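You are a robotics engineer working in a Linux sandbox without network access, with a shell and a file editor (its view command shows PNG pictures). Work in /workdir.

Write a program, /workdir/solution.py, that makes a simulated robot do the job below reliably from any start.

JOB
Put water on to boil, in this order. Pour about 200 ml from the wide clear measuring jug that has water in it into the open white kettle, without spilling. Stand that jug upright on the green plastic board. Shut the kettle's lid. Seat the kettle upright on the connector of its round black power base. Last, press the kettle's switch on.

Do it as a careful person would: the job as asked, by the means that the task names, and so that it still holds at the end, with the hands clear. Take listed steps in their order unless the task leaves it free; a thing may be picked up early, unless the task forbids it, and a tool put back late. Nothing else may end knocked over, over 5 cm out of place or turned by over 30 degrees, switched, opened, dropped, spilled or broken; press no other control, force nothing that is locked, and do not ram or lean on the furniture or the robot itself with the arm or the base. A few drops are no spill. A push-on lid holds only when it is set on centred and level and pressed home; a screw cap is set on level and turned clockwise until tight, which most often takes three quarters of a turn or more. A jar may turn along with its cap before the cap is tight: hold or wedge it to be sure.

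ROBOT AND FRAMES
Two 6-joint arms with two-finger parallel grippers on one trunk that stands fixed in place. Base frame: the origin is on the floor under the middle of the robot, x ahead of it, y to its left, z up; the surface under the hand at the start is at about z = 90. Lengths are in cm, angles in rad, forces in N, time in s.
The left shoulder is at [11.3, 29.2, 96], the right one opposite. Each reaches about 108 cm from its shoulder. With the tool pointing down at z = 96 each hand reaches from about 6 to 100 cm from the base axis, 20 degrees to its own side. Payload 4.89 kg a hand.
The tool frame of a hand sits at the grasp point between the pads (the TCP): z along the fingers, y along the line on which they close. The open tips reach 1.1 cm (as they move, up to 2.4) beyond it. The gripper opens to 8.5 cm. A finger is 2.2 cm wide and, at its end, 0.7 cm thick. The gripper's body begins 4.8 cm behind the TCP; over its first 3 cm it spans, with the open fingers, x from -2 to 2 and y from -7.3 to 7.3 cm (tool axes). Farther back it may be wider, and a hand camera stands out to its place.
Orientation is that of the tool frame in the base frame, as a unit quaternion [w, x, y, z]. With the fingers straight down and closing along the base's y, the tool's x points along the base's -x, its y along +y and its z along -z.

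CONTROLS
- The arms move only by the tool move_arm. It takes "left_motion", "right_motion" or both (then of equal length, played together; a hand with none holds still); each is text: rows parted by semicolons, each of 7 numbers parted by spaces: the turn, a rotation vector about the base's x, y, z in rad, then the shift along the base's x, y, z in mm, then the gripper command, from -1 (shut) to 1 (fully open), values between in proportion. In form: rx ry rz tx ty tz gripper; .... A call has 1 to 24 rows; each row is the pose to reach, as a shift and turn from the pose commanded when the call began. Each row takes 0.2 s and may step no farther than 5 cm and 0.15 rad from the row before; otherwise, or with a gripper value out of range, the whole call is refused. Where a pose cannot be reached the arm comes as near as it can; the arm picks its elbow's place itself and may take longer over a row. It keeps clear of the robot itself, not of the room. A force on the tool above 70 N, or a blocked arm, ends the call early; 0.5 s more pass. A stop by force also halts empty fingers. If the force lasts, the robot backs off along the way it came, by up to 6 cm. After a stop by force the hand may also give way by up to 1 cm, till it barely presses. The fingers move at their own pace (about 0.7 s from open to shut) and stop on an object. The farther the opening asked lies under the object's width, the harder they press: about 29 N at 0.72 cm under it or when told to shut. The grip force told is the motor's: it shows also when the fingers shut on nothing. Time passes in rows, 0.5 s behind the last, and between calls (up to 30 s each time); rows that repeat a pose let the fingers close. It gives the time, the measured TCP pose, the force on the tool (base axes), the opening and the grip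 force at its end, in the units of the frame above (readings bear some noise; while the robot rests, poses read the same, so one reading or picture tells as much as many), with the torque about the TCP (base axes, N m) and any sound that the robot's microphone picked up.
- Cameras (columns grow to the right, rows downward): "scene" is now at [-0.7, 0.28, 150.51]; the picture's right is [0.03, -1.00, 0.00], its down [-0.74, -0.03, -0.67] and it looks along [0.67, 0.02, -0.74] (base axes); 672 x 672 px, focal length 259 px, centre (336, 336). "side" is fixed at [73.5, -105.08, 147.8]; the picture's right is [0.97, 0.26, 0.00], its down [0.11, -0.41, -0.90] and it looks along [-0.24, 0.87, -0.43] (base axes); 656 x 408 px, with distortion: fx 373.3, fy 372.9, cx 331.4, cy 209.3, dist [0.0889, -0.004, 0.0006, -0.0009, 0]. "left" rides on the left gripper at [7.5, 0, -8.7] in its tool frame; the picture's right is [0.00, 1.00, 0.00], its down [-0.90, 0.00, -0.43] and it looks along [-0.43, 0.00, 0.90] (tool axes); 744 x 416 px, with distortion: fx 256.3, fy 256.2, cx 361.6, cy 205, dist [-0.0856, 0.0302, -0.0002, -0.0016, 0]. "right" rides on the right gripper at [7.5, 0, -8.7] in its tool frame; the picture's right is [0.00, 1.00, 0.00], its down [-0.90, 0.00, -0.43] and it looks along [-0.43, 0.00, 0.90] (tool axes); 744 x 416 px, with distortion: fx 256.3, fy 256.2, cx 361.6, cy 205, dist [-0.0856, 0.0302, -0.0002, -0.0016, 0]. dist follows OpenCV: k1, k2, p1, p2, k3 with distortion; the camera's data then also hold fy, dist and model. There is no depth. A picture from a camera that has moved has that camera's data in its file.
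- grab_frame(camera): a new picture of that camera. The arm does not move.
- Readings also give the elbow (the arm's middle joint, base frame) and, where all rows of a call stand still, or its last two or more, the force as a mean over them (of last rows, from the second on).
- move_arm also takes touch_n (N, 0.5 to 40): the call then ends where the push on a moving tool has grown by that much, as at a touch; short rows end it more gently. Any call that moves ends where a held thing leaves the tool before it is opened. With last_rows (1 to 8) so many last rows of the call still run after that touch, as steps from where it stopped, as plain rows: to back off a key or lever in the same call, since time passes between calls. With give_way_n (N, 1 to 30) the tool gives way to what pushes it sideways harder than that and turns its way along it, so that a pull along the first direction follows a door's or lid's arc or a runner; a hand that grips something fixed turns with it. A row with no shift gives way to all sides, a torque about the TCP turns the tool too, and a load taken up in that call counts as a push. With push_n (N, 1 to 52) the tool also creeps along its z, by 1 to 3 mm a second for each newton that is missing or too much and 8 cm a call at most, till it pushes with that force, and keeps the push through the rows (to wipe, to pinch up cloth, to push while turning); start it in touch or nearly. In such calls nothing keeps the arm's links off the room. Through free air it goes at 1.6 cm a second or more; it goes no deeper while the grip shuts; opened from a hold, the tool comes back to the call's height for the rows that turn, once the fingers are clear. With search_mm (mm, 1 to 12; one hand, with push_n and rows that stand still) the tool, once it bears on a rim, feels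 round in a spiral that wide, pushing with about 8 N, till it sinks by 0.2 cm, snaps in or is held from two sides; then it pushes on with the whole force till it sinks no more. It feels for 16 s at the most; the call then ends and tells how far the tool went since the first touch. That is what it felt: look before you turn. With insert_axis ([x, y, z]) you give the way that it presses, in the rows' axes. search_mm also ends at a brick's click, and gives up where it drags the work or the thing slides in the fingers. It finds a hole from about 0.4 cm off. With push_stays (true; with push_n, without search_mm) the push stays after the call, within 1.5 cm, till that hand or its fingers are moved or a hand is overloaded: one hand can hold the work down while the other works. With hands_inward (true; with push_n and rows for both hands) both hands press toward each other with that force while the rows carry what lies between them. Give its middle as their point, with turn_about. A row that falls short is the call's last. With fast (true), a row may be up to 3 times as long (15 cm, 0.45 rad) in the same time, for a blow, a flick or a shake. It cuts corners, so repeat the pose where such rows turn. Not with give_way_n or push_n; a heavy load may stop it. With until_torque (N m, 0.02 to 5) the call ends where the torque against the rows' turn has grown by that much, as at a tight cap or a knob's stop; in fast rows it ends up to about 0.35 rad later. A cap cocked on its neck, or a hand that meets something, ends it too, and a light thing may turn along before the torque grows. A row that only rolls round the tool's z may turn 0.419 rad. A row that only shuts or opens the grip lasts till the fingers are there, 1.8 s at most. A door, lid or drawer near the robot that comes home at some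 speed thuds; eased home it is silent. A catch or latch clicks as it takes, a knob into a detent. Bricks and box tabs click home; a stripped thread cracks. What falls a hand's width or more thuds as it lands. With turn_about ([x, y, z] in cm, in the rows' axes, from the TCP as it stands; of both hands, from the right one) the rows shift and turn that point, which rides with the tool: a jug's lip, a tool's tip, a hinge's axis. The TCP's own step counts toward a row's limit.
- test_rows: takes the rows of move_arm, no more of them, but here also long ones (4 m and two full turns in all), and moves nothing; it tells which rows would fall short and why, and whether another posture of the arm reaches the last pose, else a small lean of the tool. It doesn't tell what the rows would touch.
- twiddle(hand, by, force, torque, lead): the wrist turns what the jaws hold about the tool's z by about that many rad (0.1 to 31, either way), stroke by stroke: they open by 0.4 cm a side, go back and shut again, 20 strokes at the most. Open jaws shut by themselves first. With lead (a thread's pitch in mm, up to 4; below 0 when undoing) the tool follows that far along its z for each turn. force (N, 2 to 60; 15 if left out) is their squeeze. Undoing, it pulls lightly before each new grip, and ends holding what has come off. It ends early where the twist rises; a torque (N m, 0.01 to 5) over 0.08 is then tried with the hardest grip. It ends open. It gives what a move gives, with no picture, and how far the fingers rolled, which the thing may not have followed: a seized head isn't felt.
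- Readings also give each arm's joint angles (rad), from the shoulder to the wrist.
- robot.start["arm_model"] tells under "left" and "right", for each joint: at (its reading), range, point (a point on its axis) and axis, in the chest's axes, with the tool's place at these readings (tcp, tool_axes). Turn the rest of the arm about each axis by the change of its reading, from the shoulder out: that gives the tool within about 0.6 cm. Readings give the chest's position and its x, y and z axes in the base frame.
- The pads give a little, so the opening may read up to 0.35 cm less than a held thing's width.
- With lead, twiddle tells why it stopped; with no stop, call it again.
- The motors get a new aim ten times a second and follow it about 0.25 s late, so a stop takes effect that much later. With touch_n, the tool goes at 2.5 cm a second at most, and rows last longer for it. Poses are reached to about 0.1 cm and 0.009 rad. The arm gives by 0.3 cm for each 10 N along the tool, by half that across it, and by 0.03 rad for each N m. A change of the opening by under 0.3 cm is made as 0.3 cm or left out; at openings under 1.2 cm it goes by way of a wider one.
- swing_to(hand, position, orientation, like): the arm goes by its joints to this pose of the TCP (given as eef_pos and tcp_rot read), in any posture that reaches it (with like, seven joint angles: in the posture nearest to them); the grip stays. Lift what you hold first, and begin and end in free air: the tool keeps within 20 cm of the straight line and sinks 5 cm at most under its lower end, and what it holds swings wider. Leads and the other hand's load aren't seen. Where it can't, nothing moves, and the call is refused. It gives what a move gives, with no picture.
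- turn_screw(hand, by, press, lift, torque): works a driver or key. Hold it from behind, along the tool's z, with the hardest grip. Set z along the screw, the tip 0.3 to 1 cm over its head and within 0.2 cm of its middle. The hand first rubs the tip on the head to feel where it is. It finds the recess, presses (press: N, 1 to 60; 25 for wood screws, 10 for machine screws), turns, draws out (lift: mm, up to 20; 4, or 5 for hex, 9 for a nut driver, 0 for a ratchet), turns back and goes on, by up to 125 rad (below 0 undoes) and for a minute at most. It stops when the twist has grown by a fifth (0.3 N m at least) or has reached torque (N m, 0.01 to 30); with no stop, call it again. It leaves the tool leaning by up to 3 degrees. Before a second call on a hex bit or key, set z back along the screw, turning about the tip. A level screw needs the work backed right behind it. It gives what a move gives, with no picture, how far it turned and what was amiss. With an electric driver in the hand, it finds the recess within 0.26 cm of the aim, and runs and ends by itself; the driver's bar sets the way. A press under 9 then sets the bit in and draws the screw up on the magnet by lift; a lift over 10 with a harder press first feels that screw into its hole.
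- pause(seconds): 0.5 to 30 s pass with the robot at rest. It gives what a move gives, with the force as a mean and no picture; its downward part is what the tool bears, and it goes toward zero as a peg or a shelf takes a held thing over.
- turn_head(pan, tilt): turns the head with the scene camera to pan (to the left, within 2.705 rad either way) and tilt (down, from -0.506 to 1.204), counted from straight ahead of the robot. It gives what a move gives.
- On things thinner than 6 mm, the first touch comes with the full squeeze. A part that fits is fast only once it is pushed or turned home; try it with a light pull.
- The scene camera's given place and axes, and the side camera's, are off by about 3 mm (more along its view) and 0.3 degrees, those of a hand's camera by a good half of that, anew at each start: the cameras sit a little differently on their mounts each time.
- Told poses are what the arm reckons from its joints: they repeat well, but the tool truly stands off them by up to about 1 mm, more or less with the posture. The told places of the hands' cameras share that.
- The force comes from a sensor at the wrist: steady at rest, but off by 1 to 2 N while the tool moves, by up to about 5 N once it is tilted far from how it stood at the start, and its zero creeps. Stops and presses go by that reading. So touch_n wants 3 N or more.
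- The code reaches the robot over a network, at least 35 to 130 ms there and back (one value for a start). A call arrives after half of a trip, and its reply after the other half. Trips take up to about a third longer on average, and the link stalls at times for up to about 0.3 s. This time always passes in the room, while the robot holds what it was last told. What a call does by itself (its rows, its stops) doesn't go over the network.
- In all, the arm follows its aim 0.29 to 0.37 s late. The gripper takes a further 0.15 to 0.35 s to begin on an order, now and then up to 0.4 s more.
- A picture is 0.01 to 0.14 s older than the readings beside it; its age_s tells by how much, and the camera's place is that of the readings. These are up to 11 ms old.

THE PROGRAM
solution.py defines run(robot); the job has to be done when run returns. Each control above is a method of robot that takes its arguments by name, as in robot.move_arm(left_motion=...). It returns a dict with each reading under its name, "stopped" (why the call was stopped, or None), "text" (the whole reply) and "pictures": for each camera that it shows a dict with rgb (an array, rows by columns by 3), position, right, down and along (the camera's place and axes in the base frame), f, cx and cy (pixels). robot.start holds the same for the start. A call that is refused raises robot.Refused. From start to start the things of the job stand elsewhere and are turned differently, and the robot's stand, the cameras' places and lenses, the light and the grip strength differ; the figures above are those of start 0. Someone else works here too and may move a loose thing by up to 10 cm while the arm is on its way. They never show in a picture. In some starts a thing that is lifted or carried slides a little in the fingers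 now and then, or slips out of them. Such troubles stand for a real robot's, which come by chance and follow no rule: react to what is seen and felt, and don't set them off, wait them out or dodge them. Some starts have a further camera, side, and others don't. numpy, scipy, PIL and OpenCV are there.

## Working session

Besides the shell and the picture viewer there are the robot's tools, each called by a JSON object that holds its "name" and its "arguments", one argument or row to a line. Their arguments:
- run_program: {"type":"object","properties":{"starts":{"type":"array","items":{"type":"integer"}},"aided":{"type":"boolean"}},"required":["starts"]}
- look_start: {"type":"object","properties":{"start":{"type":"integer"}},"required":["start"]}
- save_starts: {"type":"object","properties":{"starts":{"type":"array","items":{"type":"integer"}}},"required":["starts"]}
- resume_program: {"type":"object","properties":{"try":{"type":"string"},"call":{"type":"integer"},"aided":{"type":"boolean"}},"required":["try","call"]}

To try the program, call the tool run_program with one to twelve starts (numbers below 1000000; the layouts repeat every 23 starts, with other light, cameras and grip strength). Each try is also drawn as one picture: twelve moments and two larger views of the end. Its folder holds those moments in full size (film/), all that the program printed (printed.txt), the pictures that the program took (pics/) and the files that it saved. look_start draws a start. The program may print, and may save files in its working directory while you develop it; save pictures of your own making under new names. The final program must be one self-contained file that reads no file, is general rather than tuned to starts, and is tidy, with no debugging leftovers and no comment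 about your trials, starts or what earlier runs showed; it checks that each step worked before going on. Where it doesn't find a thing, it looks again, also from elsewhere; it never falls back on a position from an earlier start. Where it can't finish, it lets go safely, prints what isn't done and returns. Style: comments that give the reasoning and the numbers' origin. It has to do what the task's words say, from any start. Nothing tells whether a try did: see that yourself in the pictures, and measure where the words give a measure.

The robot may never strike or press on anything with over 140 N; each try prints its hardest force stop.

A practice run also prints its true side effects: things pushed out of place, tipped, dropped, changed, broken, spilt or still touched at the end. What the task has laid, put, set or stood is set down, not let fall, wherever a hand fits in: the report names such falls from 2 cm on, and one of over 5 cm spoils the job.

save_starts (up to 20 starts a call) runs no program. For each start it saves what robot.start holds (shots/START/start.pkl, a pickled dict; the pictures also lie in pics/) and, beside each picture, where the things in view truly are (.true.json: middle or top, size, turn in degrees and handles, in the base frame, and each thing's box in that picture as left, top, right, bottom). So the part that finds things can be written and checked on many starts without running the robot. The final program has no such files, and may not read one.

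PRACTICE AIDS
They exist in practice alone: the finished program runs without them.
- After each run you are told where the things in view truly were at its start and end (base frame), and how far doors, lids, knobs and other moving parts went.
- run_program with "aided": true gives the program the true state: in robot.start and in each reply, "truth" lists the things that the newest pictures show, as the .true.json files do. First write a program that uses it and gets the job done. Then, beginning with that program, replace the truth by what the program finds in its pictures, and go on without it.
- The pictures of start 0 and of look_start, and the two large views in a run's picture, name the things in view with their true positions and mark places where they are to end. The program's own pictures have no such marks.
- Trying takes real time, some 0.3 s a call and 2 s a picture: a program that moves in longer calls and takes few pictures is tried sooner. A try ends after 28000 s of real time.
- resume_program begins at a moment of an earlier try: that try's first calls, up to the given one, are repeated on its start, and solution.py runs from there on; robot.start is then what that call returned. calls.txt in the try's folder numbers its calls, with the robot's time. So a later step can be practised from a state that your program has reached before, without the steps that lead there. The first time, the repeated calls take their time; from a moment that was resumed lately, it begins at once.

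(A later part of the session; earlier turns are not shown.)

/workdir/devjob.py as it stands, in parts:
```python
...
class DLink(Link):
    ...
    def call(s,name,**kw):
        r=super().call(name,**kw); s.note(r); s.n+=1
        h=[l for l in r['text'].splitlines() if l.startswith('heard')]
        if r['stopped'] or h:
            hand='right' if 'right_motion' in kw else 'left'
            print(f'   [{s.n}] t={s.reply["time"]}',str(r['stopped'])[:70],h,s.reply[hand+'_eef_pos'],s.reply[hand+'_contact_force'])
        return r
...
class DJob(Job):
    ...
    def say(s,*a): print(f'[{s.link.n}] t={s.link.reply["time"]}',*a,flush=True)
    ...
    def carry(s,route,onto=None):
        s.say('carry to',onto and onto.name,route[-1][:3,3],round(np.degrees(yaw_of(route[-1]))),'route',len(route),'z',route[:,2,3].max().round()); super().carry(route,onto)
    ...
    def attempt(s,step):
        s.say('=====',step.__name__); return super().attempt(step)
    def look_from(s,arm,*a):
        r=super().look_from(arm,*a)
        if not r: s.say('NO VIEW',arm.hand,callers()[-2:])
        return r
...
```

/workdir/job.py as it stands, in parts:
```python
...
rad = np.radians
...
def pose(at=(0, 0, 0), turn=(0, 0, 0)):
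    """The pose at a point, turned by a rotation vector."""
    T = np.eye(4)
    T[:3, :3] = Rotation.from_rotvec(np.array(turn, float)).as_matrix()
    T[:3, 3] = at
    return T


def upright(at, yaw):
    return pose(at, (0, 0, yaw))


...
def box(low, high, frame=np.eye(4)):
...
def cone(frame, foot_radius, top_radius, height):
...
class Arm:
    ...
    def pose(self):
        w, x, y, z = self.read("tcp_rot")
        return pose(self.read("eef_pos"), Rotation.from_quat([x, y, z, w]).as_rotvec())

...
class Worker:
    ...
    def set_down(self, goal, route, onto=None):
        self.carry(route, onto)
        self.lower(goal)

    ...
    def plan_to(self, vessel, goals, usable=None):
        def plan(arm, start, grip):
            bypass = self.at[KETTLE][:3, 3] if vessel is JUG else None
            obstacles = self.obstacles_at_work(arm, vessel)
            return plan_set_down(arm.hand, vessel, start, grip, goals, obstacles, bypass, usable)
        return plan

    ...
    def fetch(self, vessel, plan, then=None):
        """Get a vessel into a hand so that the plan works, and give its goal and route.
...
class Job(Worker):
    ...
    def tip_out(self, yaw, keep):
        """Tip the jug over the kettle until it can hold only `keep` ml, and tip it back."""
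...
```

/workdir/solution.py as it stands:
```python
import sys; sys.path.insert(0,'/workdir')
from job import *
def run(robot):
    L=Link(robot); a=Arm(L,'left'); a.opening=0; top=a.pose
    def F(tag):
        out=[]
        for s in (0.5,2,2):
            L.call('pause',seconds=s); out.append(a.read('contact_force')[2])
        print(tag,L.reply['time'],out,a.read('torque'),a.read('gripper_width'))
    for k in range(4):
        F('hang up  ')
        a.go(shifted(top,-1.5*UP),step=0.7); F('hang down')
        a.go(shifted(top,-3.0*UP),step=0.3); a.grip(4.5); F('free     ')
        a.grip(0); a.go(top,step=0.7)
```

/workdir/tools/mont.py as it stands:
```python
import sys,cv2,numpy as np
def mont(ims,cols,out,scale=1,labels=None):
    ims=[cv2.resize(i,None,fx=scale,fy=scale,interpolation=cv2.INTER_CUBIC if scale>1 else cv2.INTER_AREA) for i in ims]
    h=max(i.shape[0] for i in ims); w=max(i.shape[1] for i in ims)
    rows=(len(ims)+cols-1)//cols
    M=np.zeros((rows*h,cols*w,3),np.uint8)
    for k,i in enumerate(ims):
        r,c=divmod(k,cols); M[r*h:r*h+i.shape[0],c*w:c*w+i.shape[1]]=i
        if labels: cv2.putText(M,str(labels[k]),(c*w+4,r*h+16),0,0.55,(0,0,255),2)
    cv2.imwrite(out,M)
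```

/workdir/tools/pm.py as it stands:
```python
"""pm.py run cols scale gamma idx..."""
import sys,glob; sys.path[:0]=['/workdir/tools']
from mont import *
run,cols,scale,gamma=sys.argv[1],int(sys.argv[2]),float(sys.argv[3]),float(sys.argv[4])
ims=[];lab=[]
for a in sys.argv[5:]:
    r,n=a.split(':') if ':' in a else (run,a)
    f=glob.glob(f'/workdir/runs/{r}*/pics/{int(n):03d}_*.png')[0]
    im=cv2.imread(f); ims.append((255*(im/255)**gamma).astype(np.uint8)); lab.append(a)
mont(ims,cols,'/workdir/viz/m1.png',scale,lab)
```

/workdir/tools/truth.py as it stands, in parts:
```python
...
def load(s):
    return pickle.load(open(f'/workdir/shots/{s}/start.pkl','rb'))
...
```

View /workdir/runs/019_start13/film.png

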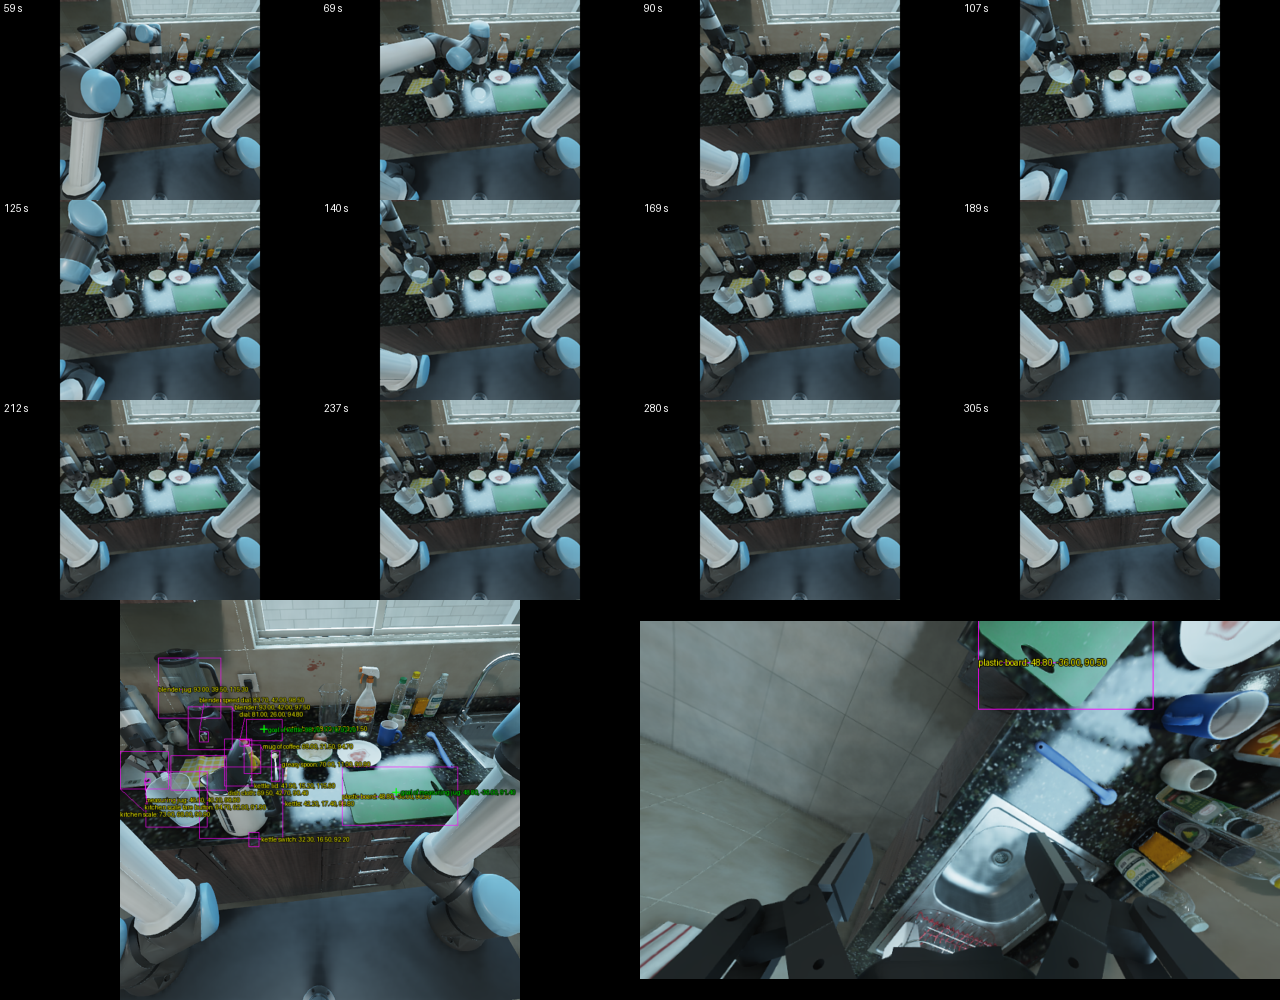

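```bash
cd /workdir; python - <<'E'
import json,glob
out=[]
for f in sorted(glob.glob('shots/*/pics/*.true.json'))+sorted(glob.glob('runs/*/pics/*.true.json')):
    for t in json.load(open(f))['things']:
        if t['name']=='kitchen scale':
            b=t.get('box') or t.get('picture_box'); 
            out.append(((b[2]-b[0])*(b[3]-b[1]) if b else 0,f,t))
out.sort(key=lambda o:-o[0])
for o in out[:6]: print(o)
for f in sorted(glob.glob('runs/01[67]*/meta.json')):
    M=json.load(open(f))
    for m in M:
        if 'kitchen scale' in m['T']: print(f,m['n'],m['camera'],m['T']['kitchen scale']); break
print(json.load(open('runs/017_start13/meta.json'))[-1]['T']['measuring jug'])
print(json.load(open('runs/017_start13/meta.json'))[-1]['T']['kettle'])
E
ls runs/017_start13/pics | tr '\n' ' '
```

```text
runs/016_start0/meta.json 84 left {'name': 'kitchen scale', 'centre': [73.0, 68.0, 90.9], 'size': [17.0, 22.0, 1.8], 'yaw': -87.0, 'tilt': 0, 'foot_top_z': [90.0, 91.8]}
runs/016_start13/meta.json 51 left {'name': 'kitchen scale', 'centre': [73.0, 68.0, 90.9], 'size': [17.0, 22.0, 1.8], 'yaw': -87.0, 'tilt': 0, 'foot_top_z': [90.0, 91.8]}
runs/017_start13/meta.json 51 left {'name': 'kitchen scale', 'centre': [73.0, 68.0, 90.9], 'size': [17.0, 22.0, 1.8], 'yaw': -87.0, 'tilt': 0, 'foot_top_z': [90.0, 91.8]}
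{'name': 'measuring jug', 'centre': [47.3, -28.1, 98.3], 'size': [17.3, 12.0, 14.5], 'yaw': 164.0, 'tilt': 0, 'foot_top_z': [91.1, 105.6], 'handles': [[39.6, -25.9, 99.1]]}
{'name': 'kettle', 'centre': [95.9, 15.5, 102.1], 'size': [21.9, 15.6, 19.6], 'yaw': -156.0, 'tilt': 5, 'foot_top_z': [91.7, 112.5], 'handles': [[87.4, 11.6, 103.6]]}
000_left.json 000_left.png 000_right.json 000_right.png 000_scene.json 000_scene.png 000_side.json 000_side.png 006_left.json 006_left.png 007_scene.json 007_scene.png 011_left.json 011_left.png 015_left.json 015_left.png 019_left.json 019_left.png 023_left.json 023_left.png 027_left.json 027_left.png 030_left.json 030_left.png 031_scene.json 031_scene.png 034_left.json 034_left.png 035_scene.json 035_scene.png 038_left.json 038_left.png 039_scene.json 039_scene.png 042_scene.json 042_scene.png 043_left.json 043_left.png 046_left.json 046_left.png 049_left.json 049_left.png 051_left.json 051_left.png 054_left.json 054_left.png 059_left.json 059_left.png 063_left.json 063_left.png 066_left.json 066_left.png 068_left.json 068_left.png 070_left.json 070_left.png 076_left.json 076_left.png 079_left.json 079_left.png 080_scene.json 080_scene.png 083_left.json 083_left.png 087_left.json 087_left.png 091_left.json 091_left.png 093_left.json 093_left.png 094_scene.json 094_scene.png 096_left.json 096_left.png 099_left.json 099_left.png 100_scene.json 100_scene.png 102_left.json 102_left.png 103_scene.json 103_scene.png 105_left.json 105_left.png 108_left.json 108_left.png 109_scene.json 109_scene.png 111_left.json 111_left.png 112_scene.json 112_scene.png 114_left.json 114_left.png 115_scene.json 115_scene.png 117_left.json 117_left.png 118_scene.json 118_scene.png 120_left.json 120_left.png 121_scene.json 121_scene.png 123_left.json 123_left.png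 124_scene.json 124_scene.png 126_left.json 126_left.png 127_scene.json 127_scene.png 132_left.json 132_left.png 136_left.json 136_left.png 137_scene.json 137_scene.png 140_left.json 140_left.png 146_left.json 146_left.png 149_left.json 149_left.png 152_left.json 152_left.png 155_left.json 155_left.png 156_scene.json 156_scene.png 160_left.json 160_left.png 164_left.json 164_left.png 167_left.json 167_left.png 169_left.json 169_left.png 172_left.json 172_left.png 174_left.json 174_left.png 176_left.json 176_left.png 179_left.json 179_left.png 184_left.json 184_left.png 187_left.json 187_left.png 
```

```bash
cd /workdir; python tools/pm.py 017_start13 2 1.0 0.7 66 68 70 76 79 83; echo ok
```

```text
ok
```

View /workdir/viz/m1.png

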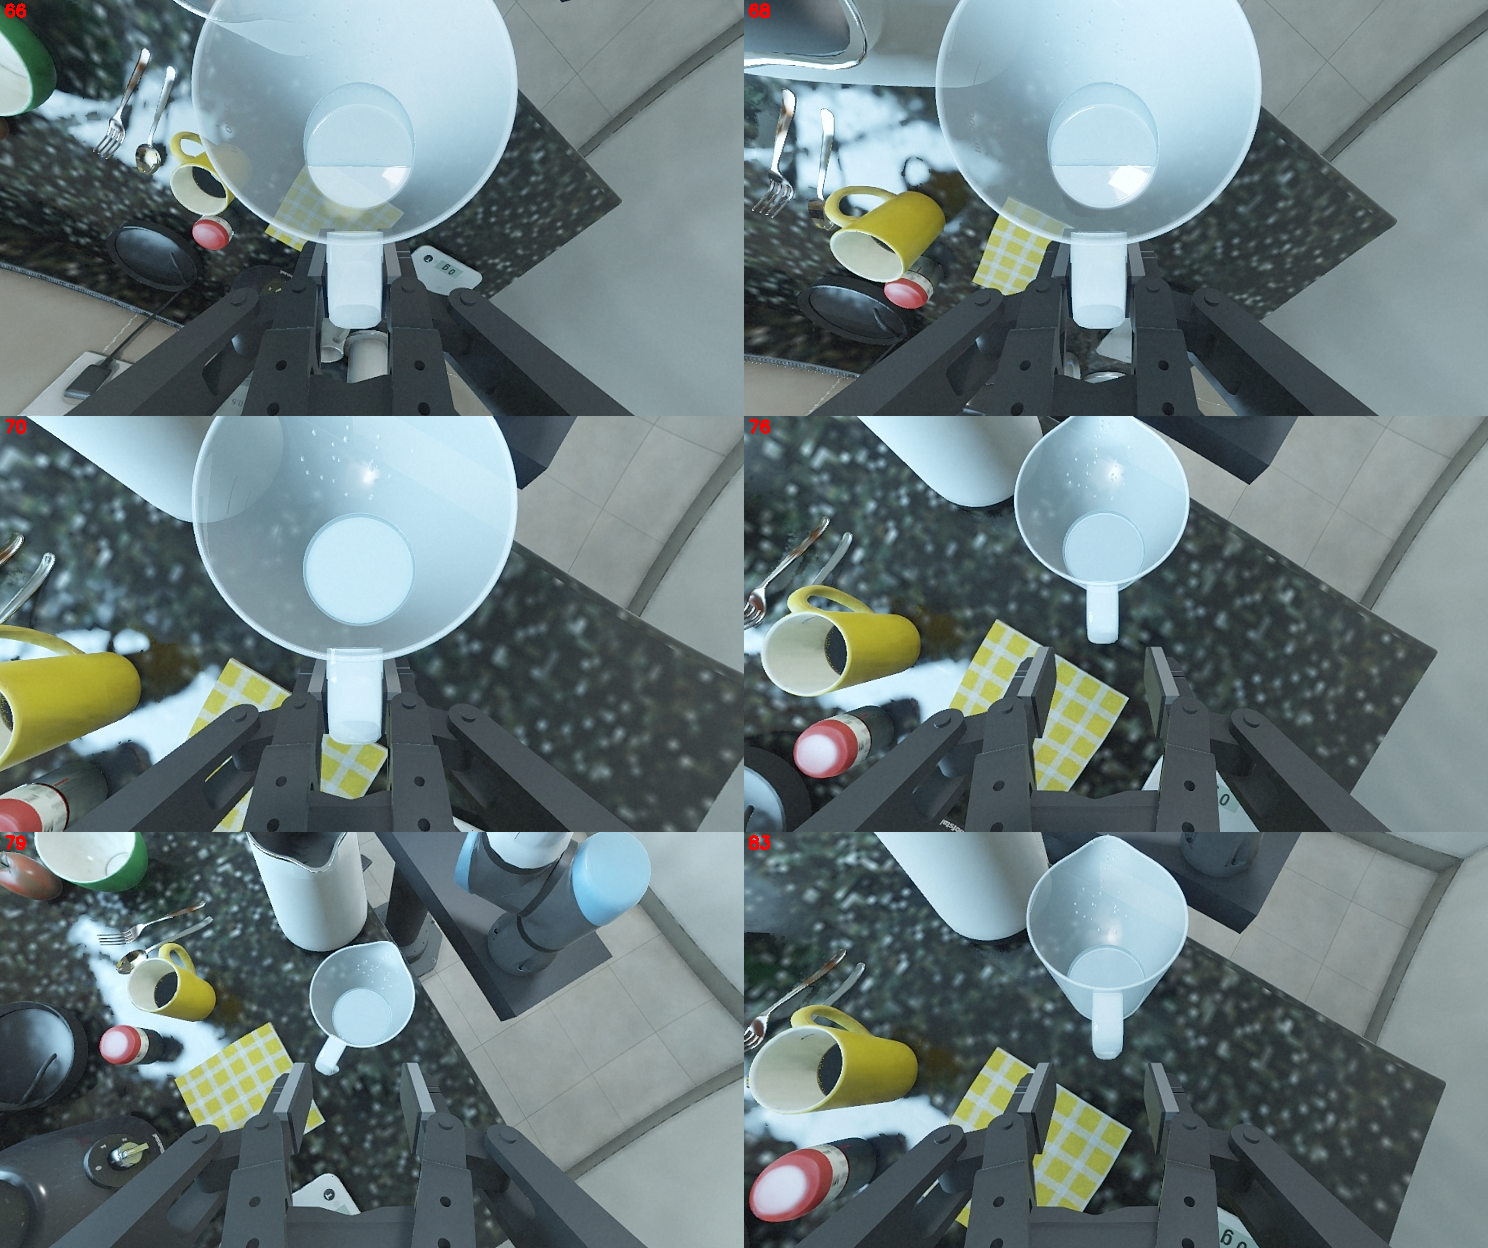

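```bash
cd /workdir; cat > exp_scale.py <<'E'
import sys; sys.path.insert(0,'/workdir')
from devjob import *
import devjob
def kitchen2(corner):
    blocks = [
        ((-77, -300, -90), (0, 0, 0)),
        ((-48, -300, 0), (-35.8, -40, 9.8)), ((-48, -300, 0), (-28, -30, 2.4)),
        ((-36, -300, 0), (-31, -83, 8)), ((-33, -300, 0), (-22, -90, 8)),
        ((-22, -300, 0), (0, -93, 30)),
        ((-28, -42, 0), (0, 0, 40)),
        ((-28.5, -46, 4), (-17, -42, 12)), ((-18.3, -54.4, 21), (-15.7, -42, 37)),
        ((-31.5, -60, 51.3), (0, 0, 200)),
        ((0, -300, -90), (50, 100, 200)),
        ((-60, -300, 0), (0, -150, 38))]
    return [box(low, high, pose(corner)) for low, high in blocks] + [
        cone(pose(corner + (-17, -42.2, 0)), 8.6, 7.4, 39), cone(pose(corner + (-29, -58.2, 0)), 3.2, 3.2, 5),
        box((-30, -55, 0), (22, 55, 81)), cone(pose((-9, 0, 0)), 3, 3, 150), box((-13, -9, 148), (4, 9, 165))]
J.kitchen_obstacles=kitchen2
def run(robot):
    j=DJob(robot)
    def weigh():
        p=j.corner+(-36,-16,1.8)
        j.set_down(*j.fetch(J.JUG,j.plan_to(J.JUG,[(0,upright(p,y)) for y in rad(np.arange(0,360,15))])))
        j.link.call('pause',seconds=2)
        a=j.look_from(j.left,j.corner+(-44,-16,1.8),30,(60,50))
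        b=j.look_from(j.left,j.corner+(-44,-16,1.8),30,(60,50),a)
        j.say('WEIGHED',j.filled,j.water)
    def rest():
        yaw,route=j.fetch(J.JUG,j.way_to_pour); j.carry(route,J.KETTLE)
        J.STEEPEST=rad(91); j.tip_out(yaw,0); J.STEEPEST=rad(84)
    try:
        for step in (j.survey,weigh,j.pour,weigh,rest,weigh): j.attempt(step)
    except Exception: traceback.print_exc(file=sys.stdout)
E
printf "import sys; sys.path.insert(0,'/workdir')\nfrom exp_scale import run\n" > solution.py; cat devlib.py | head -30; python -c "
import json
for r in ('017_start13','016_start0','017_start11','017_start14'): print(json.load(open(f'runs/{r}/meta.json'))[-1]['corner'])"
```

```text
from job import *
import time,sys
np.set_printoptions(precision=2,suppress=True,linewidth=200)
def true_pose(T,name):
    t=T[name]; c=np.array(t['centre'],float)
    d=np.array(t['handles'][0])-c; y=np.arctan2(d[1],d[0])
    off,dz,hr,zc=(1.55,.75,8.0,7.25) if 'jug' in name else (3.1,1.5,9.36,9.8)
    a=np.arcsin(d[2]/np.linalg.norm(d))-np.arctan2(dz,hr) if t['tilt'] else 0
    return upright(c,y)@pose(turn=(0,-a,0))@pose((-off,0,-zc))
class DevLink:
    def __init__(s,robot):
        s.robot=robot; s.reply=robot.start; s.T={}; s.note(robot.start)
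    def note(s,r):
        for t in r.get('truth') or []: s.T[t['name']]=t
    def call(s,name,**kw):
        r=getattr(s.robot,name)(**kw); s.note(r)
        if 'left_eef_pos' in r: s.reply=r
        if r['stopped']: print('   stopped:',r['stopped'])
        if r.get('heard'): print('   heard:',r['heard'])
        return r
    def look(s,c): return s.call('grab_frame',camera=c)['pictures'][c]
def travel(arm,T,obs,other=None):
    if other: obs=obs+[cluster(*other.body())]
    q=inverse(arm.hand,T); assert q is not None,'no ik'
    w=plan_way(arm.hand,arm.joints,q[0],max(arm.opening,arm.read('gripper_width')),obs); assert w is not None,'no way'
    ok=arm.follow(forward(arm.hand,w)[0])
    if not ok: print('travel fell short',gap(arm.pose,T),arm.link.reply['text'][-300:])
    return ok

SHIFT={0:(0,0),1:(0,0),2:(-5,0),3:(5,5),4:(5,-5),5:(0,-5),6:(0,5),9:(0,0),10:(1,-1),11:(-5,-5),13:(.5,0),14:(5,0),15:(0,-5),16:(0,-5),17:(-5,0),18:(0,-5),19:(0,0),20:(0,5),21:(0,5),22:(0,0)}
[110.44952502017257, 84.33874006534884, 90.0]
[109.80145359335017, 84.27146946478602, 90.0]
[104.80493463063051, 79.15381979283354, 90.0]
[115.09874876250856, 83.9499465686016, 90.0]
```

{"name": "run_program", "arguments": {
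  "starts": [13,0,11,6],
  "aided": true
}}

```text
start 13: the program ran to its end; ended at 201 s after 71 calls; force stops 0; side effects: measuring jug is still touched; picture: runs/020_start13/film.png
truly, at the start (base frame, cm): measuring jug middle [50.6, -5.2, 97.2], turned 1.0 degrees; kettle middle [42.2, 17.4, 99.8], turned -99.0 degrees; plastic board middle [48.8, -36.0, 90.5], turned -90.0 degrees; kettle lid middle [41.9, 15.2, 115.6], turned to 81.8 degrees (shut 0.0, open 82.0); kettle base middle [98.2, 17.7, 91.5], turned 100.0 degrees; kettle switch middle [32.3, 16.5, 92.2], turned to 0.0 degrees (shut 0.0, open 14.0)
truly, at the end (base frame, cm): measuring jug middle [47.4, -5.3, 100.1], turned 30.0 degrees; kettle middle [42.2, 17.3, 99.8], turned -98.0 degrees; plastic board middle [48.8, -36.0, 90.5], turned -90.0 degrees; kettle lid middle [42.0, 15.2, 115.6], turned to 81.7 degrees (shut 0.0, open 82.0); kettle base middle [98.2, 17.7, 91.5], turned 100.0 degrees; kettle switch middle [32.3, 16.4, 92.2], turned to 0.0 degrees (shut 0.0, open 14.0); porridge bowl middle [70.5, -6.5, 93.4], turned -90.0 degrees; used fork middle [70.0, 6.0, 91.1], turned -6.0 degrees; greasy spoon middle [70.0, 11.0, 90.9], turned 3.0 degrees; mug of coffee middle [69.0, 21.5, 94.7], turned -120.0 degrees; tomato middle [84.4, -10.2, 92.6]; used side plate middle [73.0, -27.0, 91.0], turned -90.0 degrees; dial middle [81.0, 26.0, 94.8], turned to 0.0 degrees (shut 0.0, open 355.0); top drawer middle [57.5, -31.6, 77.4], slid to 0.0 (shut 0.0, open 42.0); kitchen timer middle [81.0, 26.0, 91.7], turned -90.0 degrees
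truly, parts that move: kettle lid turns from 0 (shut) to 82 (open) degrees: 81.8 at the start, 81.7 to 82 on the way, 81.7 at the end; kettle switch turns from 0 (shut) to 14 (open) degrees: 0 at the start, 0 to 0 on the way, 0 at the end; dial turns from 0 (shut) to 355 (open) degrees: 0 at the start, 0 to 0 on the way, 0 at the end; top drawer slides from 0 (shut) to 420 (open) mm: 0 at the start, 0 to 0 on the way, 0 at the end
.4 stopped in row 13 (left hand): the force on the tool changed by as muc [] [52.98, -1.88, 104.29] [0.2, -1.0, -2.3]
[37] t=125.4 let go [46.5 -5.8 90.3] y30 t0.2 err [ 0.09 -0.31  0.24] [-0.1  0.2  2.1] [0.2, -1.0, -2.3]
[40] t=129.8   spot jug lower/locate 1 [46.3 -5.9 90. ] y28 t0.0 err [-0.06 -0.38  0.05] [0.  0.  0.5] ev 20
[43] t=133.0   spot jug look_closely/locate 2 [46.7 -5.7 90. ] y28 t0.0 err [ 0.28 -0.41  0.05] [0.  0.  0.6] ev 35
[43] t=133.0 take left the jug 55 cam 1.0
[46] t=144.5   spot jug take/locate 1 [46.2 -5.9 90. ] y28 t0.0 err [-0.18 -0.38  0.05] [0.  0.  0.3] ev 24
[52] t=155.5   hold [46.6 -6.  93.1] y28 t1.2 err [ 0.15 -0.33  0.29] [0.7 0.  0.6] grip [ 7.84 12.3 ] 54.1 2.16
[52] t=155.5 carry to None [46.45 -5.98 93.  ] 30 route 4 z 93.0
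[54] t=166.4   hold [46.4 -5.9 93. ] y29 t0.2 err [ 0.06 -0.34  0.35] [0.1 0.2 0.3] grip [ 7.82 12.32] 54.0 2.16
   [56] t=171.7 stopped in row 12 (left hand): the force on the tool changed by as muc [] [53.07, -1.69, 102.6] [0.5, 0.5, -2.6]
[56] t=171.7 let go [46.4 -6.  90.3] y30 t0.3 err [ 0.11 -0.39  0.27] [-0.   0.3 -0. ] [0.5, 0.5, -2.6]
[59] t=175.6   spot jug lower/locate 1 [46.2 -6.1 90. ] y30 t0.0 err [-0.2  -0.36  0.05] [ 0.   0.  -0.3] ev 23
[62] t=178.8   spot jug look_closely/locate 2 [46.4 -6.  90. ] y31 t0.0 err [ 0.04 -0.37  0.05] [0.  0.  0.1] ev 31
[62] t=178.8 take left the jug 45 cam 1.0
[65] t=189.3   spot jug take/locate 1 [46.2 -6.1 90. ] y30 t0.0 err [-0.23 -0.36  0.05] [ 0.   0.  -0.2] ev 25
[71] t=201.3   hold [46.5 -6.2 93.1] y31 t0.9 err [ 0.2  -0.34  0.32] [0.2 0.1 0.9] grip [ 8.   12.41] 44.4 2.16
Traceback (most recent call last):
  File "/workdir/exp_scale.py", line 32, in run
    for step in (j.survey,weigh,j.pour,weigh,rest,weigh): j.attempt(step)
                                                          ~~~~~~~~~^^^^^^
  File "/workdir/devjob.py", line 60, in attempt
    s.say('=====',step.__name__); return super().attempt(step)
                                         ~~~~~~~~~~~~~~~^^^^^^
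  File "/workdir/job.py", line 1363, in attempt
    return step()
  File "/workdir/exp_scale.py", line 23, in weigh
    j.set_down(*j.fetch(J.JUG,j.plan_to(J.JUG,[(0,upright(p,y)) for y in rad(np.arange(0,360,15))])))
                ~~~~~~~^^^^^^^^^^^^^^^^^^^^^^^^^^^^^^^^^^^^^^^^^^^^^^^^^^^^^^^^^^^^^^^^^^^^^^^^^^^^^
  File "/workdir/job.py", line 1317, in fetch
    raise Unfinished(f"the arms have no way for {vessel.name}")
job.Unfinished: the arms have no way for the jug

start 0: the program ran to its end; ended at 358 s after 145 calls; force stops 0; side effects: none; picture: runs/020_start0/film.png
truly, at the start (base frame, cm): measuring jug middle [39.3, 2.1, 97.2], turned -85.0 degrees; kettle middle [47.4, 36.9, 99.8], turned 110.0 degrees; plastic board middle [44.0, -36.7, 90.5], turned -93.0 degrees; kettle lid middle [46.6, 38.9, 115.6], turned to 81.8 degrees (shut 0.0, open 82.0); kettle base middle [98.9, 17.9, 91.1], turned 24.0 degrees; kettle switch middle [55.6, 42.4, 92.2], turned to 0.0 degrees (shut 0.0, open 14.0)
truly, at the end (base frame, cm): measuring jug middle [73.4, 66.9, 99.0], turned -105.0 degrees; kettle middle [47.4, 36.9, 99.8], turned 110.0 degrees; plastic board middle [44.0, -36.7, 90.5], turned -93.0 degrees; kettle lid middle [46.6, 38.9, 115.6], turned to 81.8 degrees (shut 0.0, open 82.0); kettle base middle [98.9, 17.9, 91.1], turned 24.0 degrees; kettle switch middle [55.6, 42.4, 92.2], turned to 0.0 degrees (shut 0.0, open 14.0); knob middle [98.0, 72.0, 117.5], turned -90.0 degrees; kitchen scale tare button middle [64.7, 62.1, 91.9], slid to -0.0 (shut 0.0, open 0.2); kitchen scale middle [73.0, 68.0, 90.9], turned -87.0 degrees; blender lid middle [93.0, 42.0, 126.2], turned -90.0 degrees; kitchen roll middle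 [98.0, 72.0, 102.4], turned -90.0 degrees; blender jug middle [93.0, 39.5, 115.3], turned -90.0 degrees; milk jug middle [90.5, 57.5, 95.0], turned 180.0 degrees; blender speed dial middle [83.7, 42.0, 98.5], turned to 0.0 degrees (shut 0.0, open 120.0); blender drive middle [93.0, 42.0, 104.6], turned to 0.0 degrees (shut 0.0, open 180.0); dish cloth middle [69.5, 42.8, 90.4], its own corners [[60.0, 52.2, 90.3], [60.1, 33.3, 90.4], [78.9, 33.6, 90.3], [78.7, 52.0, 90.3]], 100% lying open
truly, parts that move: kettle lid turns from 0 (shut) to 82 (open) degrees: 81.8 at the start, 81.8 to 81.8 on the way, 81.8 at the end; kettle switch turns from 0 (shut) to 14 (open) degrees: 0 at the start, 0 to 0 on the way, 0 at the end; dial turns from 0 (shut) to 355 (open) degrees: 0 at the start, 0 to 0 on the way, 0 at the end; top drawer slides from 0 (shut) to 420 (open) mm: 0 at the start, 0 to 0 on the way, 0 at the end; blender speed dial turns from 0 (shut) to 120 (open) degrees: 0 at the start, 0 to 0 on the way, 0 at the end; blender drive turns from 0 (shut) to 180 (open) degrees: 0 at the start, 0 to 0 on the way, 0 at the end; kitchen scale tare button slides from 0 (shut) to 2 (open) mm: -0 at the start, -0 to -0 on the way, -0 at the end; spray bottle trigger turns from 0 (shut) to 20 (open) degrees: -0 at the start, -0 to -0 on the way, -0 at the end
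  -0.19] [-0.1  0.5 -0.2] grip [ 7.88 12.88] 55.5 2.16
[124] t=315.4   hold [70.8 60.8 99.9] y-85 t33.5 err [ 0.13  0.09 -0.15] [-0.1  0.4 -0.7] grip [ 8.02 13.08] 51.7 2.16
   [125] t=317.1 stopped in row 3 (left hand): the arm was blocked (hand on something o [] [70.81, 61.49, 115.16] [-0.6, 0.9, -1.7]
Going on from a new look: the arm has stopped short with the jug.
[125] t=317.1 carry to None [73.8  68.27 94.8 ] -90 route 9 z 100.0
   [126] t=320.8 stopped in row 2 (left hand): the arm was blocked; the commanded pose  [] [71.0, 61.66, 114.92] [-0.1, 0.6, -2.1]
Going on from a new look: the arm has stopped short with the jug.
[126] t=320.8 carry to None [73.8  68.27 94.8 ] -90 route 9 z 100.0
[128] t=325.4   hold [72.5 64.8 97.3] y-88 t16.5 err [ 0.22  0.19 -0.2 ] [ 0.5 -0.1 -0.9] grip [ 8.   13.05] 51.6 2.16
[130] t=327.9   hold [73.7 67.2 94.1] y-90 t4.9 err [ 0.16  0.04 -0.18] [-0.2 -0.2 -0.8] grip [ 8.07 13.11] 46.8 2.16
Going on from a new look: the jug has slid in the fingers.
[130] t=327.9 carry to None [73.8  68.27 94.8 ] -105 route 6 z 95.0
[132] t=332.2   hold [73.8 68.3 94.9] y-104 t0.3 err [ 0.16  0.13 -0.1 ] [-0.3  0.1 -0.8] grip [ 8.07 13.11] 46.8 2.16
   [134] t=338.8 stopped in row 17 (left hand): the force on the tool changed by as muc [] [71.68, 60.44, 104.7] [0.0, 1.7, 0.8]
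[134] t=338.8 let go [73.9 68.3 91.7] y-105 t0.5 err [ 0.05  0.08 -0.19] [-0.   0.5  0.2] [0.0, 1.7, 0.8]
[137] t=342.7   spot jug lower/locate 1 [73.9 68.2 91.8] y-105 t0.0 err [0.16 0.1  0.05] [0.  0.  0.3] ev 37
[142] t=354.6 WEIGHED 246.0 48.0
[142] t=354.6 ===== rest
[145] t=357.8   spot jug look_closely/locate 2 [73.8 68.4 91.8] y-106 t0.0 err [0.03 0.04 0.05] [ 0.   0.  -0.4] ev 66
Traceback (most recent call last):
  File "/workdir/exp_scale.py", line 32, in run
    for step in (j.survey,weigh,j.pour,weigh,rest,weigh): j.attempt(step)
                                                          ~~~~~~~~~^^^^^^
  File "/workdir/devjob.py", line 60, in attempt
    s.say('=====',step.__name__); return super().attempt(step)
                                         ~~~~~~~~~~~~~~~^^^^^^
  File "/workdir/job.py", line 1363, in attempt
    return step()
  File "/workdir/exp_scale.py", line 29, in rest
    yaw,route=j.fetch(J.JUG,j.way_to_pour); j.carry(route,J.KETTLE)
              ~~~~~~~^^^^^^^^^^^^^^^^^^^^^
  File "/workdir/job.py", line 1317, in fetch
    raise Unfinished(f"the arms have no way for {vessel.name}")
job.Unfinished: the arms have no way for the jug

start 11: the program ran to its end; ended at 365 s after 156 calls; force stops 0; side effects: none; picture: runs/020_start11/film.png
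truly, at the start (base frame, cm): measuring jug middle [41.5, -7.1, 97.2], turned -38.0 degrees; kettle middle [40.0, 14.7, 99.8], turned 166.0 degrees; plastic board middle [42.0, -41.1, 90.5], turned -91.0 degrees; kettle lid middle [37.9, 15.2, 115.6], turned to 81.8 degrees (shut 0.0, open 82.0); kettle base middle [91.6, 3.5, 91.1], turned 121.0 degrees; kettle switch middle [40.0, 24.7, 92.2], turned to 0.0 degrees (shut 0.0, open 14.0)
truly, at the end (base frame, cm): measuring jug middle [68.7, 64.8, 99.0], turned 90.0 degrees; kettle middle [40.0, 14.7, 99.8], turned 166.0 degrees; plastic board middle [42.0, -41.1, 90.5], turned -91.0 degrees; kettle lid middle [37.9, 15.2, 115.6], turned to 81.8 degrees (shut 0.0, open 82.0); kettle base middle [91.6, 3.5, 91.1], turned 121.0 degrees; kettle switch middle [40.0, 24.7, 92.2], turned to 0.0 degrees (shut 0.0, open 14.0); kitchen scale tare button middle [59.7, 57.1, 91.9], slid to -0.0 (shut 0.0, open 0.2); kitchen scale middle [68.0, 63.0, 90.9], turned -87.0 degrees; dish cloth middle [64.5, 37.8, 90.4], its own corners [[55.0, 47.2, 90.3], [55.1, 28.3, 90.4], [73.9, 28.6, 90.3], [73.7, 47.0, 90.3]], 100% lying open; milk jug middle [85.5, 52.5, 95.0], turned 180.0 degrees; knob middle [93.0, 67.0, 117.5], turned -90.0 degrees; kitchen roll middle [93.0, 67.0, 102.4], turned -90.0 degrees; blender speed dial middle [78.7, 37.0, 98.5], turned to 0.0 degrees (shut 0.0, open 120.0); kitchen roll stand middle [93.0, 67.0, 103.7], turned -90.0 degrees; blender jug middle [88.0, 34.5, 115.3], turned -90.0 degrees
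truly, parts that move: kettle lid turns from 0 (shut) to 82 (open) degrees: 81.8 at the start, 81.8 to 81.8 on the way, 81.8 at the end; kettle switch turns from 0 (shut) to 14 (open) degrees: 0 at the start, 0 to 0 on the way, 0 at the end; dial turns from 0 (shut) to 355 (open) degrees: 0 at the start, 0 to 0 on the way, 0 at the end; top drawer slides from 0 (shut) to 420 (open) mm: 0 at the start, 0 to 0 on the way, 0 at the end; blender speed dial turns from 0 (shut) to 120 (open) degrees: 0 at the start, 0 to 0 on the way, 0 at the end; kitchen scale tare button slides from 0 (shut) to 2 (open) mm: -0 at the start, -0 to -0 on the way, -0 at the end; blender drive turns from 0 (shut) to 180 (open) degrees: 0 at the start, 0 to 0 on the way, 0 at the end
 ] [0.  0.  0.3] ev 34
[116] t=272.1   hold [ 62.7  48.5 102.2] y68 t30.1 err [-0.02 -0.09  0.05] [ 0.3 -0.   0.6] grip [ 7.91 12.55] 54.8 2.17
[117] t=272.1   spot kettle carry/watch 2 [42.9 14.  90. ] y166 t0.0 err [ 0.1  -0.09  0.  ] [0.  0.  0.2] ev 34
[119] t=277.8   hold [ 57.4  35.7 106.4] y49 t30.3 err [ 0.08 -0.08  0.03] [ 0.2 -0.2 -0.1] grip [ 7.89 12.57] 54.8 2.17
[120] t=277.8   spot kettle carry/watch 2 [43.  14.1 90. ] y166 t0.0 err [ 0.07 -0.14  0.  ] [0.  0.  0.2] ev 34
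[122] t=283.6   hold [ 61.9  24.8 105.9] y30 t29.5 err [ 0.02 -0.15  0.02] [-0.1  0.1 -0.2] grip [ 7.88 12.59] 54.8 2.17
[123] t=283.6   spot kettle carry/watch 2 [43.  14.1 90. ] y166 t0.0 err [ 0.05 -0.12  0.  ] [0.  0.  0.1] ev 33
[126] t=290.1   hold [ 58.2  22.8 112.8] y29 t60.0 err [ 0.07  0.11 -0.04] [ 1.9 -0.   0.6] grip [ 7.84 12.63] 54.9 2.17
[126] t=290.1   spot kettle tip_out/watch 2 [42.9 14.1 90. ] y166 t0.0 err [ 0.13 -0.09  0.  ] [0.  0.  0.2] ev 32
[128] t=298.3   hold [ 58.2  22.7 114. ] y31 t66.8 err [ 0.04 -0.25 -0.06] [-1.5  0.  -0.5] grip [ 7.83 12.67] 54.9 2.17
[130] t=304.4   hold [ 58.1  22.6 115.3] y30 t74.1 err [ 0.05  0.05 -0.07] [ 1.5 -0.   0.5] grip [ 7.83 12.66] 54.9 2.17
[132] t=310.3   hold [ 57.6  22.3 116.5] y30 t81.0 err [-0.03  0.35 -0.06] [3.3 0.4 0.5] grip [ 7.84 12.68] 54.9 2.17
[134] t=313.8   hold [ 57.4  22.3 117.3] y34 t84.2 err [0.01 3.46 0.8 ] [30.1 -0.3  3.5] grip [ 7.82 12.67] 54.9 2.17
[136] t=320.0   hold [ 57.4  22.3 117.3] y36 t84.2 err [0.05 3.45 0.78] [30.1 -0.4  3.7] grip [ 7.82 12.68] 54.9 2.17
[138] t=326.9 ===== weigh
[138] t=326.9 carry to None [68.8  63.15 94.8 ] 90 route 27 z 107.0
[140] t=333.0   hold [ 56.1  34.  107. ] y46 t30.0 err [ 0.02 -0.11 -0.04] [0.4 0.2 1. ] grip [ 7.84 12.62] 54.9 2.17
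[142] t=336.5   hold [ 61.9  48.5 102.4] y67 t30.0 err [-0.07 -0.1   0.03] [ 0.3  0.5 -0.2] grip [ 7.87 12.59] 54.8 2.17
[144] t=340.0   hold [67.8 61.1 98. ] y87 t30.2 err [-0.04 -0.12  0.08] [-0.3  0.3 -0.7] grip [ 7.89 12.56] 54.7 2.17
[146] t=343.2   hold [68.8 63.  94.8] y91 t0.3 err [-0.   -0.15 -0.  ] [0.2 0.2 0.6] grip [ 7.93 12.6 ] 54.9 2.17
   [148] t=349.1 stopped in row 14 (left hand): the force on the tool changed by as muc [] [68.67, 71.11, 104.38] [1.0, 1.0, -1.0]
[148] t=349.1 let go [68.8 63.1 91.8] y90 t0.2 err [-0.01 -0.14 -0.04] [-0.2  0.2  0.1] [1.0, 1.0, -1.0]
[151] t=353.1   spot jug lower/locate 1 [68.9 63.1 91.8] y90 t0.0 err [-0.12 -0.16  0.05] [0.  0.  0.3] ev 41
[156] t=364.5 WEIGHED 266.0 0.0

start 6: the program ran to its end; ended at 517 s after 208 calls; force stops 0; side effects: none; picture: runs/020_start6/film.png
truly, at the start (base frame, cm): measuring jug middle [43.8, 12.4, 97.2], turned -18.0 degrees; kettle middle [46.4, 41.4, 99.8], turned 179.0 degrees; plastic board middle [44.4, -29.9, 90.5], turned -91.0 degrees; kettle lid middle [44.2, 41.4, 115.6], turned to 81.8 degrees (shut 0.0, open 82.0); kettle base middle [92.8, 11.2, 91.1], turned -76.0 degrees; kettle switch middle [44.1, 51.1, 92.2], turned to 0.0 degrees (shut 0.0, open 14.0)
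truly, at the end (base frame, cm): measuring jug middle [73.4, 71.4, 99.0], turned -90.0 degrees; kettle middle [46.4, 41.4, 99.8], turned 179.0 degrees; plastic board middle [44.4, -29.9, 90.5], turned -91.0 degrees; kettle lid middle [44.2, 41.4, 115.6], turned to 81.8 degrees (shut 0.0, open 82.0); kettle base middle [92.8, 11.2, 91.1], turned -76.0 degrees; kettle switch middle [44.1, 51.1, 92.2], turned to 0.0 degrees (shut 0.0, open 14.0); kitchen scale tare button middle [64.7, 67.0, 91.9], slid to -0.0 (shut 0.0, open 0.2); kitchen scale middle [73.0, 73.0, 90.9], turned -87.0 degrees; dish cloth middle [69.5, 47.7, 90.4], its own corners [[60.0, 57.2, 90.3], [60.1, 38.3, 90.4], [79.0, 38.6, 90.3], [78.7, 56.9, 90.3]], 100% lying open; milk jug middle [90.5, 62.5, 95.0], turned 180.0 degrees; kitchen roll middle [98.0, 77.0, 102.4], turned -90.0 degrees; knob middle [98.0, 77.0, 117.5], turned -90.0 degrees; blender speed dial middle [83.7, 47.0, 98.5], turned to 0.0 degrees (shut 0.0, open 120.0); kitchen roll stand middle [98.0, 77.0, 103.7], turned -90.0 degrees
truly, parts that move: kettle lid turns from 0 (shut) to 82 (open) degrees: 81.8 at the start, 81.8 to 81.8 on the way, 81.8 at the end; kettle switch turns from 0 (shut) to 14 (open) degrees: 0 at the start, 0 to 0 on the way, 0 at the end; dial turns from 0 (shut) to 355 (open) degrees: 0 at the start, 0 to 0 on the way, 0 at the end; blender speed dial turns from 0 (shut) to 120 (open) degrees: 0 at the start, 0 to 0 on the way, 0 at the end; blender drive turns from 0 (shut) to 180 (open) degrees: 0 at the start, 0 to 0 on the way, 0 at the end; kitchen scale tare button slides from 0 (shut) to 2 (open) mm: -0 at the start, -0 to -0 on the way, -0 at the end
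2 90. ] y180 t0.0 err [0.49 0.12 0.  ] [0.  0.  1.2] ev 40
[174] t=429.2   hold [ 62.1  53.  112.9] y43 t59.9 err [ 0.02 -0.06 -0.14] [-2.5 -0.1 -1. ] grip [ 8.03 12.9 ] 51.8 2.18
[174] t=429.2   spot kettle tip_out/watch 2 [48.9 41.2 90. ] y178 t0.0 err [0.63 0.14 0.  ] [ 0.   0.  -0.3] ev 40
[176] t=437.9   hold [ 62.1  53.2 114.1] y43 t67.2 err [ 0.15 -0.15 -0.17] [-3.9 -0.4 -1.3] grip [ 8.   12.89] 51.8 2.18
[178] t=444.0   hold [ 61.9  53.  115.3] y42 t74.1 err [ 0.05  0.23 -0.17] [-0.1 -0.1 -0.1] grip [ 8.   12.91] 51.8 2.18
[180] t=450.0   hold [ 61.6  52.5 116.5] y43 t80.7 err [ 0.1  -0.11 -0.16] [-2.9 -0.  -0.3] grip [ 8.   12.94] 51.9 2.18
[182] t=453.8   hold [ 61.4  52.5 117.4] y40 t84.2 err [ 0.12 -0.11 -0.26] [-2.9 -0.6 -0.5] grip [ 8.   12.92] 51.9 2.18
[184] t=460.1   hold [ 61.4  52.5 117.4] y41 t84.2 err [-0.17 -5.13  1.95] [-47.6  -0.3  -5. ] grip [ 8.   12.92] 51.9 2.18
[186] t=467.0 ===== weigh
[186] t=467.0 carry to None [73.38 73.15 94.8 ] -90 route 32 z 107.0
[188] t=472.6   hold [ 60.8  56.3 106.6] y9 t29.9 err [ 0.02  0.29 -0.15] [-0.  -0.4 -0.7] grip [ 8.07 12.92] 51.9 2.18
[190] t=476.7   hold [ 67.   63.2 102.1] y-34 t33.6 err [-0.17  0.03  0.  ] [-1.   0.2 -0.2] grip [ 8.28 13.06] 48.1 2.18
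   [191] t=480.6 stopped in row 9 (left hand): the arm was blocked (hand on something o [] [69.77, 65.94, 115.91] [0.5, 0.0, -1.1]
Going on from a new look: the arm has stopped short with the jug.
[191] t=480.6 carry to None [73.38 73.15 94.8 ] -90 route 21 z 107.0
[193] t=485.3   hold [ 63.7  60.4 106.9] y-73 t30.0 err [-0.23  0.06 -0.03] [0.4 0.3 0.5] grip [ 8.28 13.07] 48.0 2.18
   [194] t=488.4 stopped in row 11 (left hand): the arm was blocked (hand on something  [] [71.18, 69.45, 114.89] [0.2, 0.6, -2.3]
Going on from a new look: the arm has stopped short with the jug.
[194] t=488.4 carry to None [73.38 73.15 94.8 ] -90 route 9 z 99.0
[196] t=492.3   hold [72.  71.3 97.3] y-88 t15.1 err [-0.18 -0.02 -0.04] [0.3 0.4 0.7] grip [ 8.28 13.09] 48.0 2.18
[198] t=495.0   hold [73.4 73.2 94.7] y-90 t0.1 err [-0.13 -0.   -0.15] [ 0.1 -0.1  0.1] grip [ 8.29 13.11] 48.1 2.18
   [200] t=501.5 stopped in row 17 (left hand): the force on the tool changed by as muc [] [73.32, 64.8, 104.73] [1.0, 0.9, 1.6]
[200] t=501.5 let go [73.4 73.2 91.7] y-90 t0.5 err [-0.26 -0.04 -0.16] [0.  0.5 0.1] [1.0, 0.9, 1.6]
[203] t=505.3   spot jug lower/locate 1 [73.4 72.9 91.8] y-91 t0.0 err [ 0.04 -0.04  0.05] [ 0.   0.  -0.6] ev 22
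[208] t=517.0 WEIGHED 250.0 0.0
```

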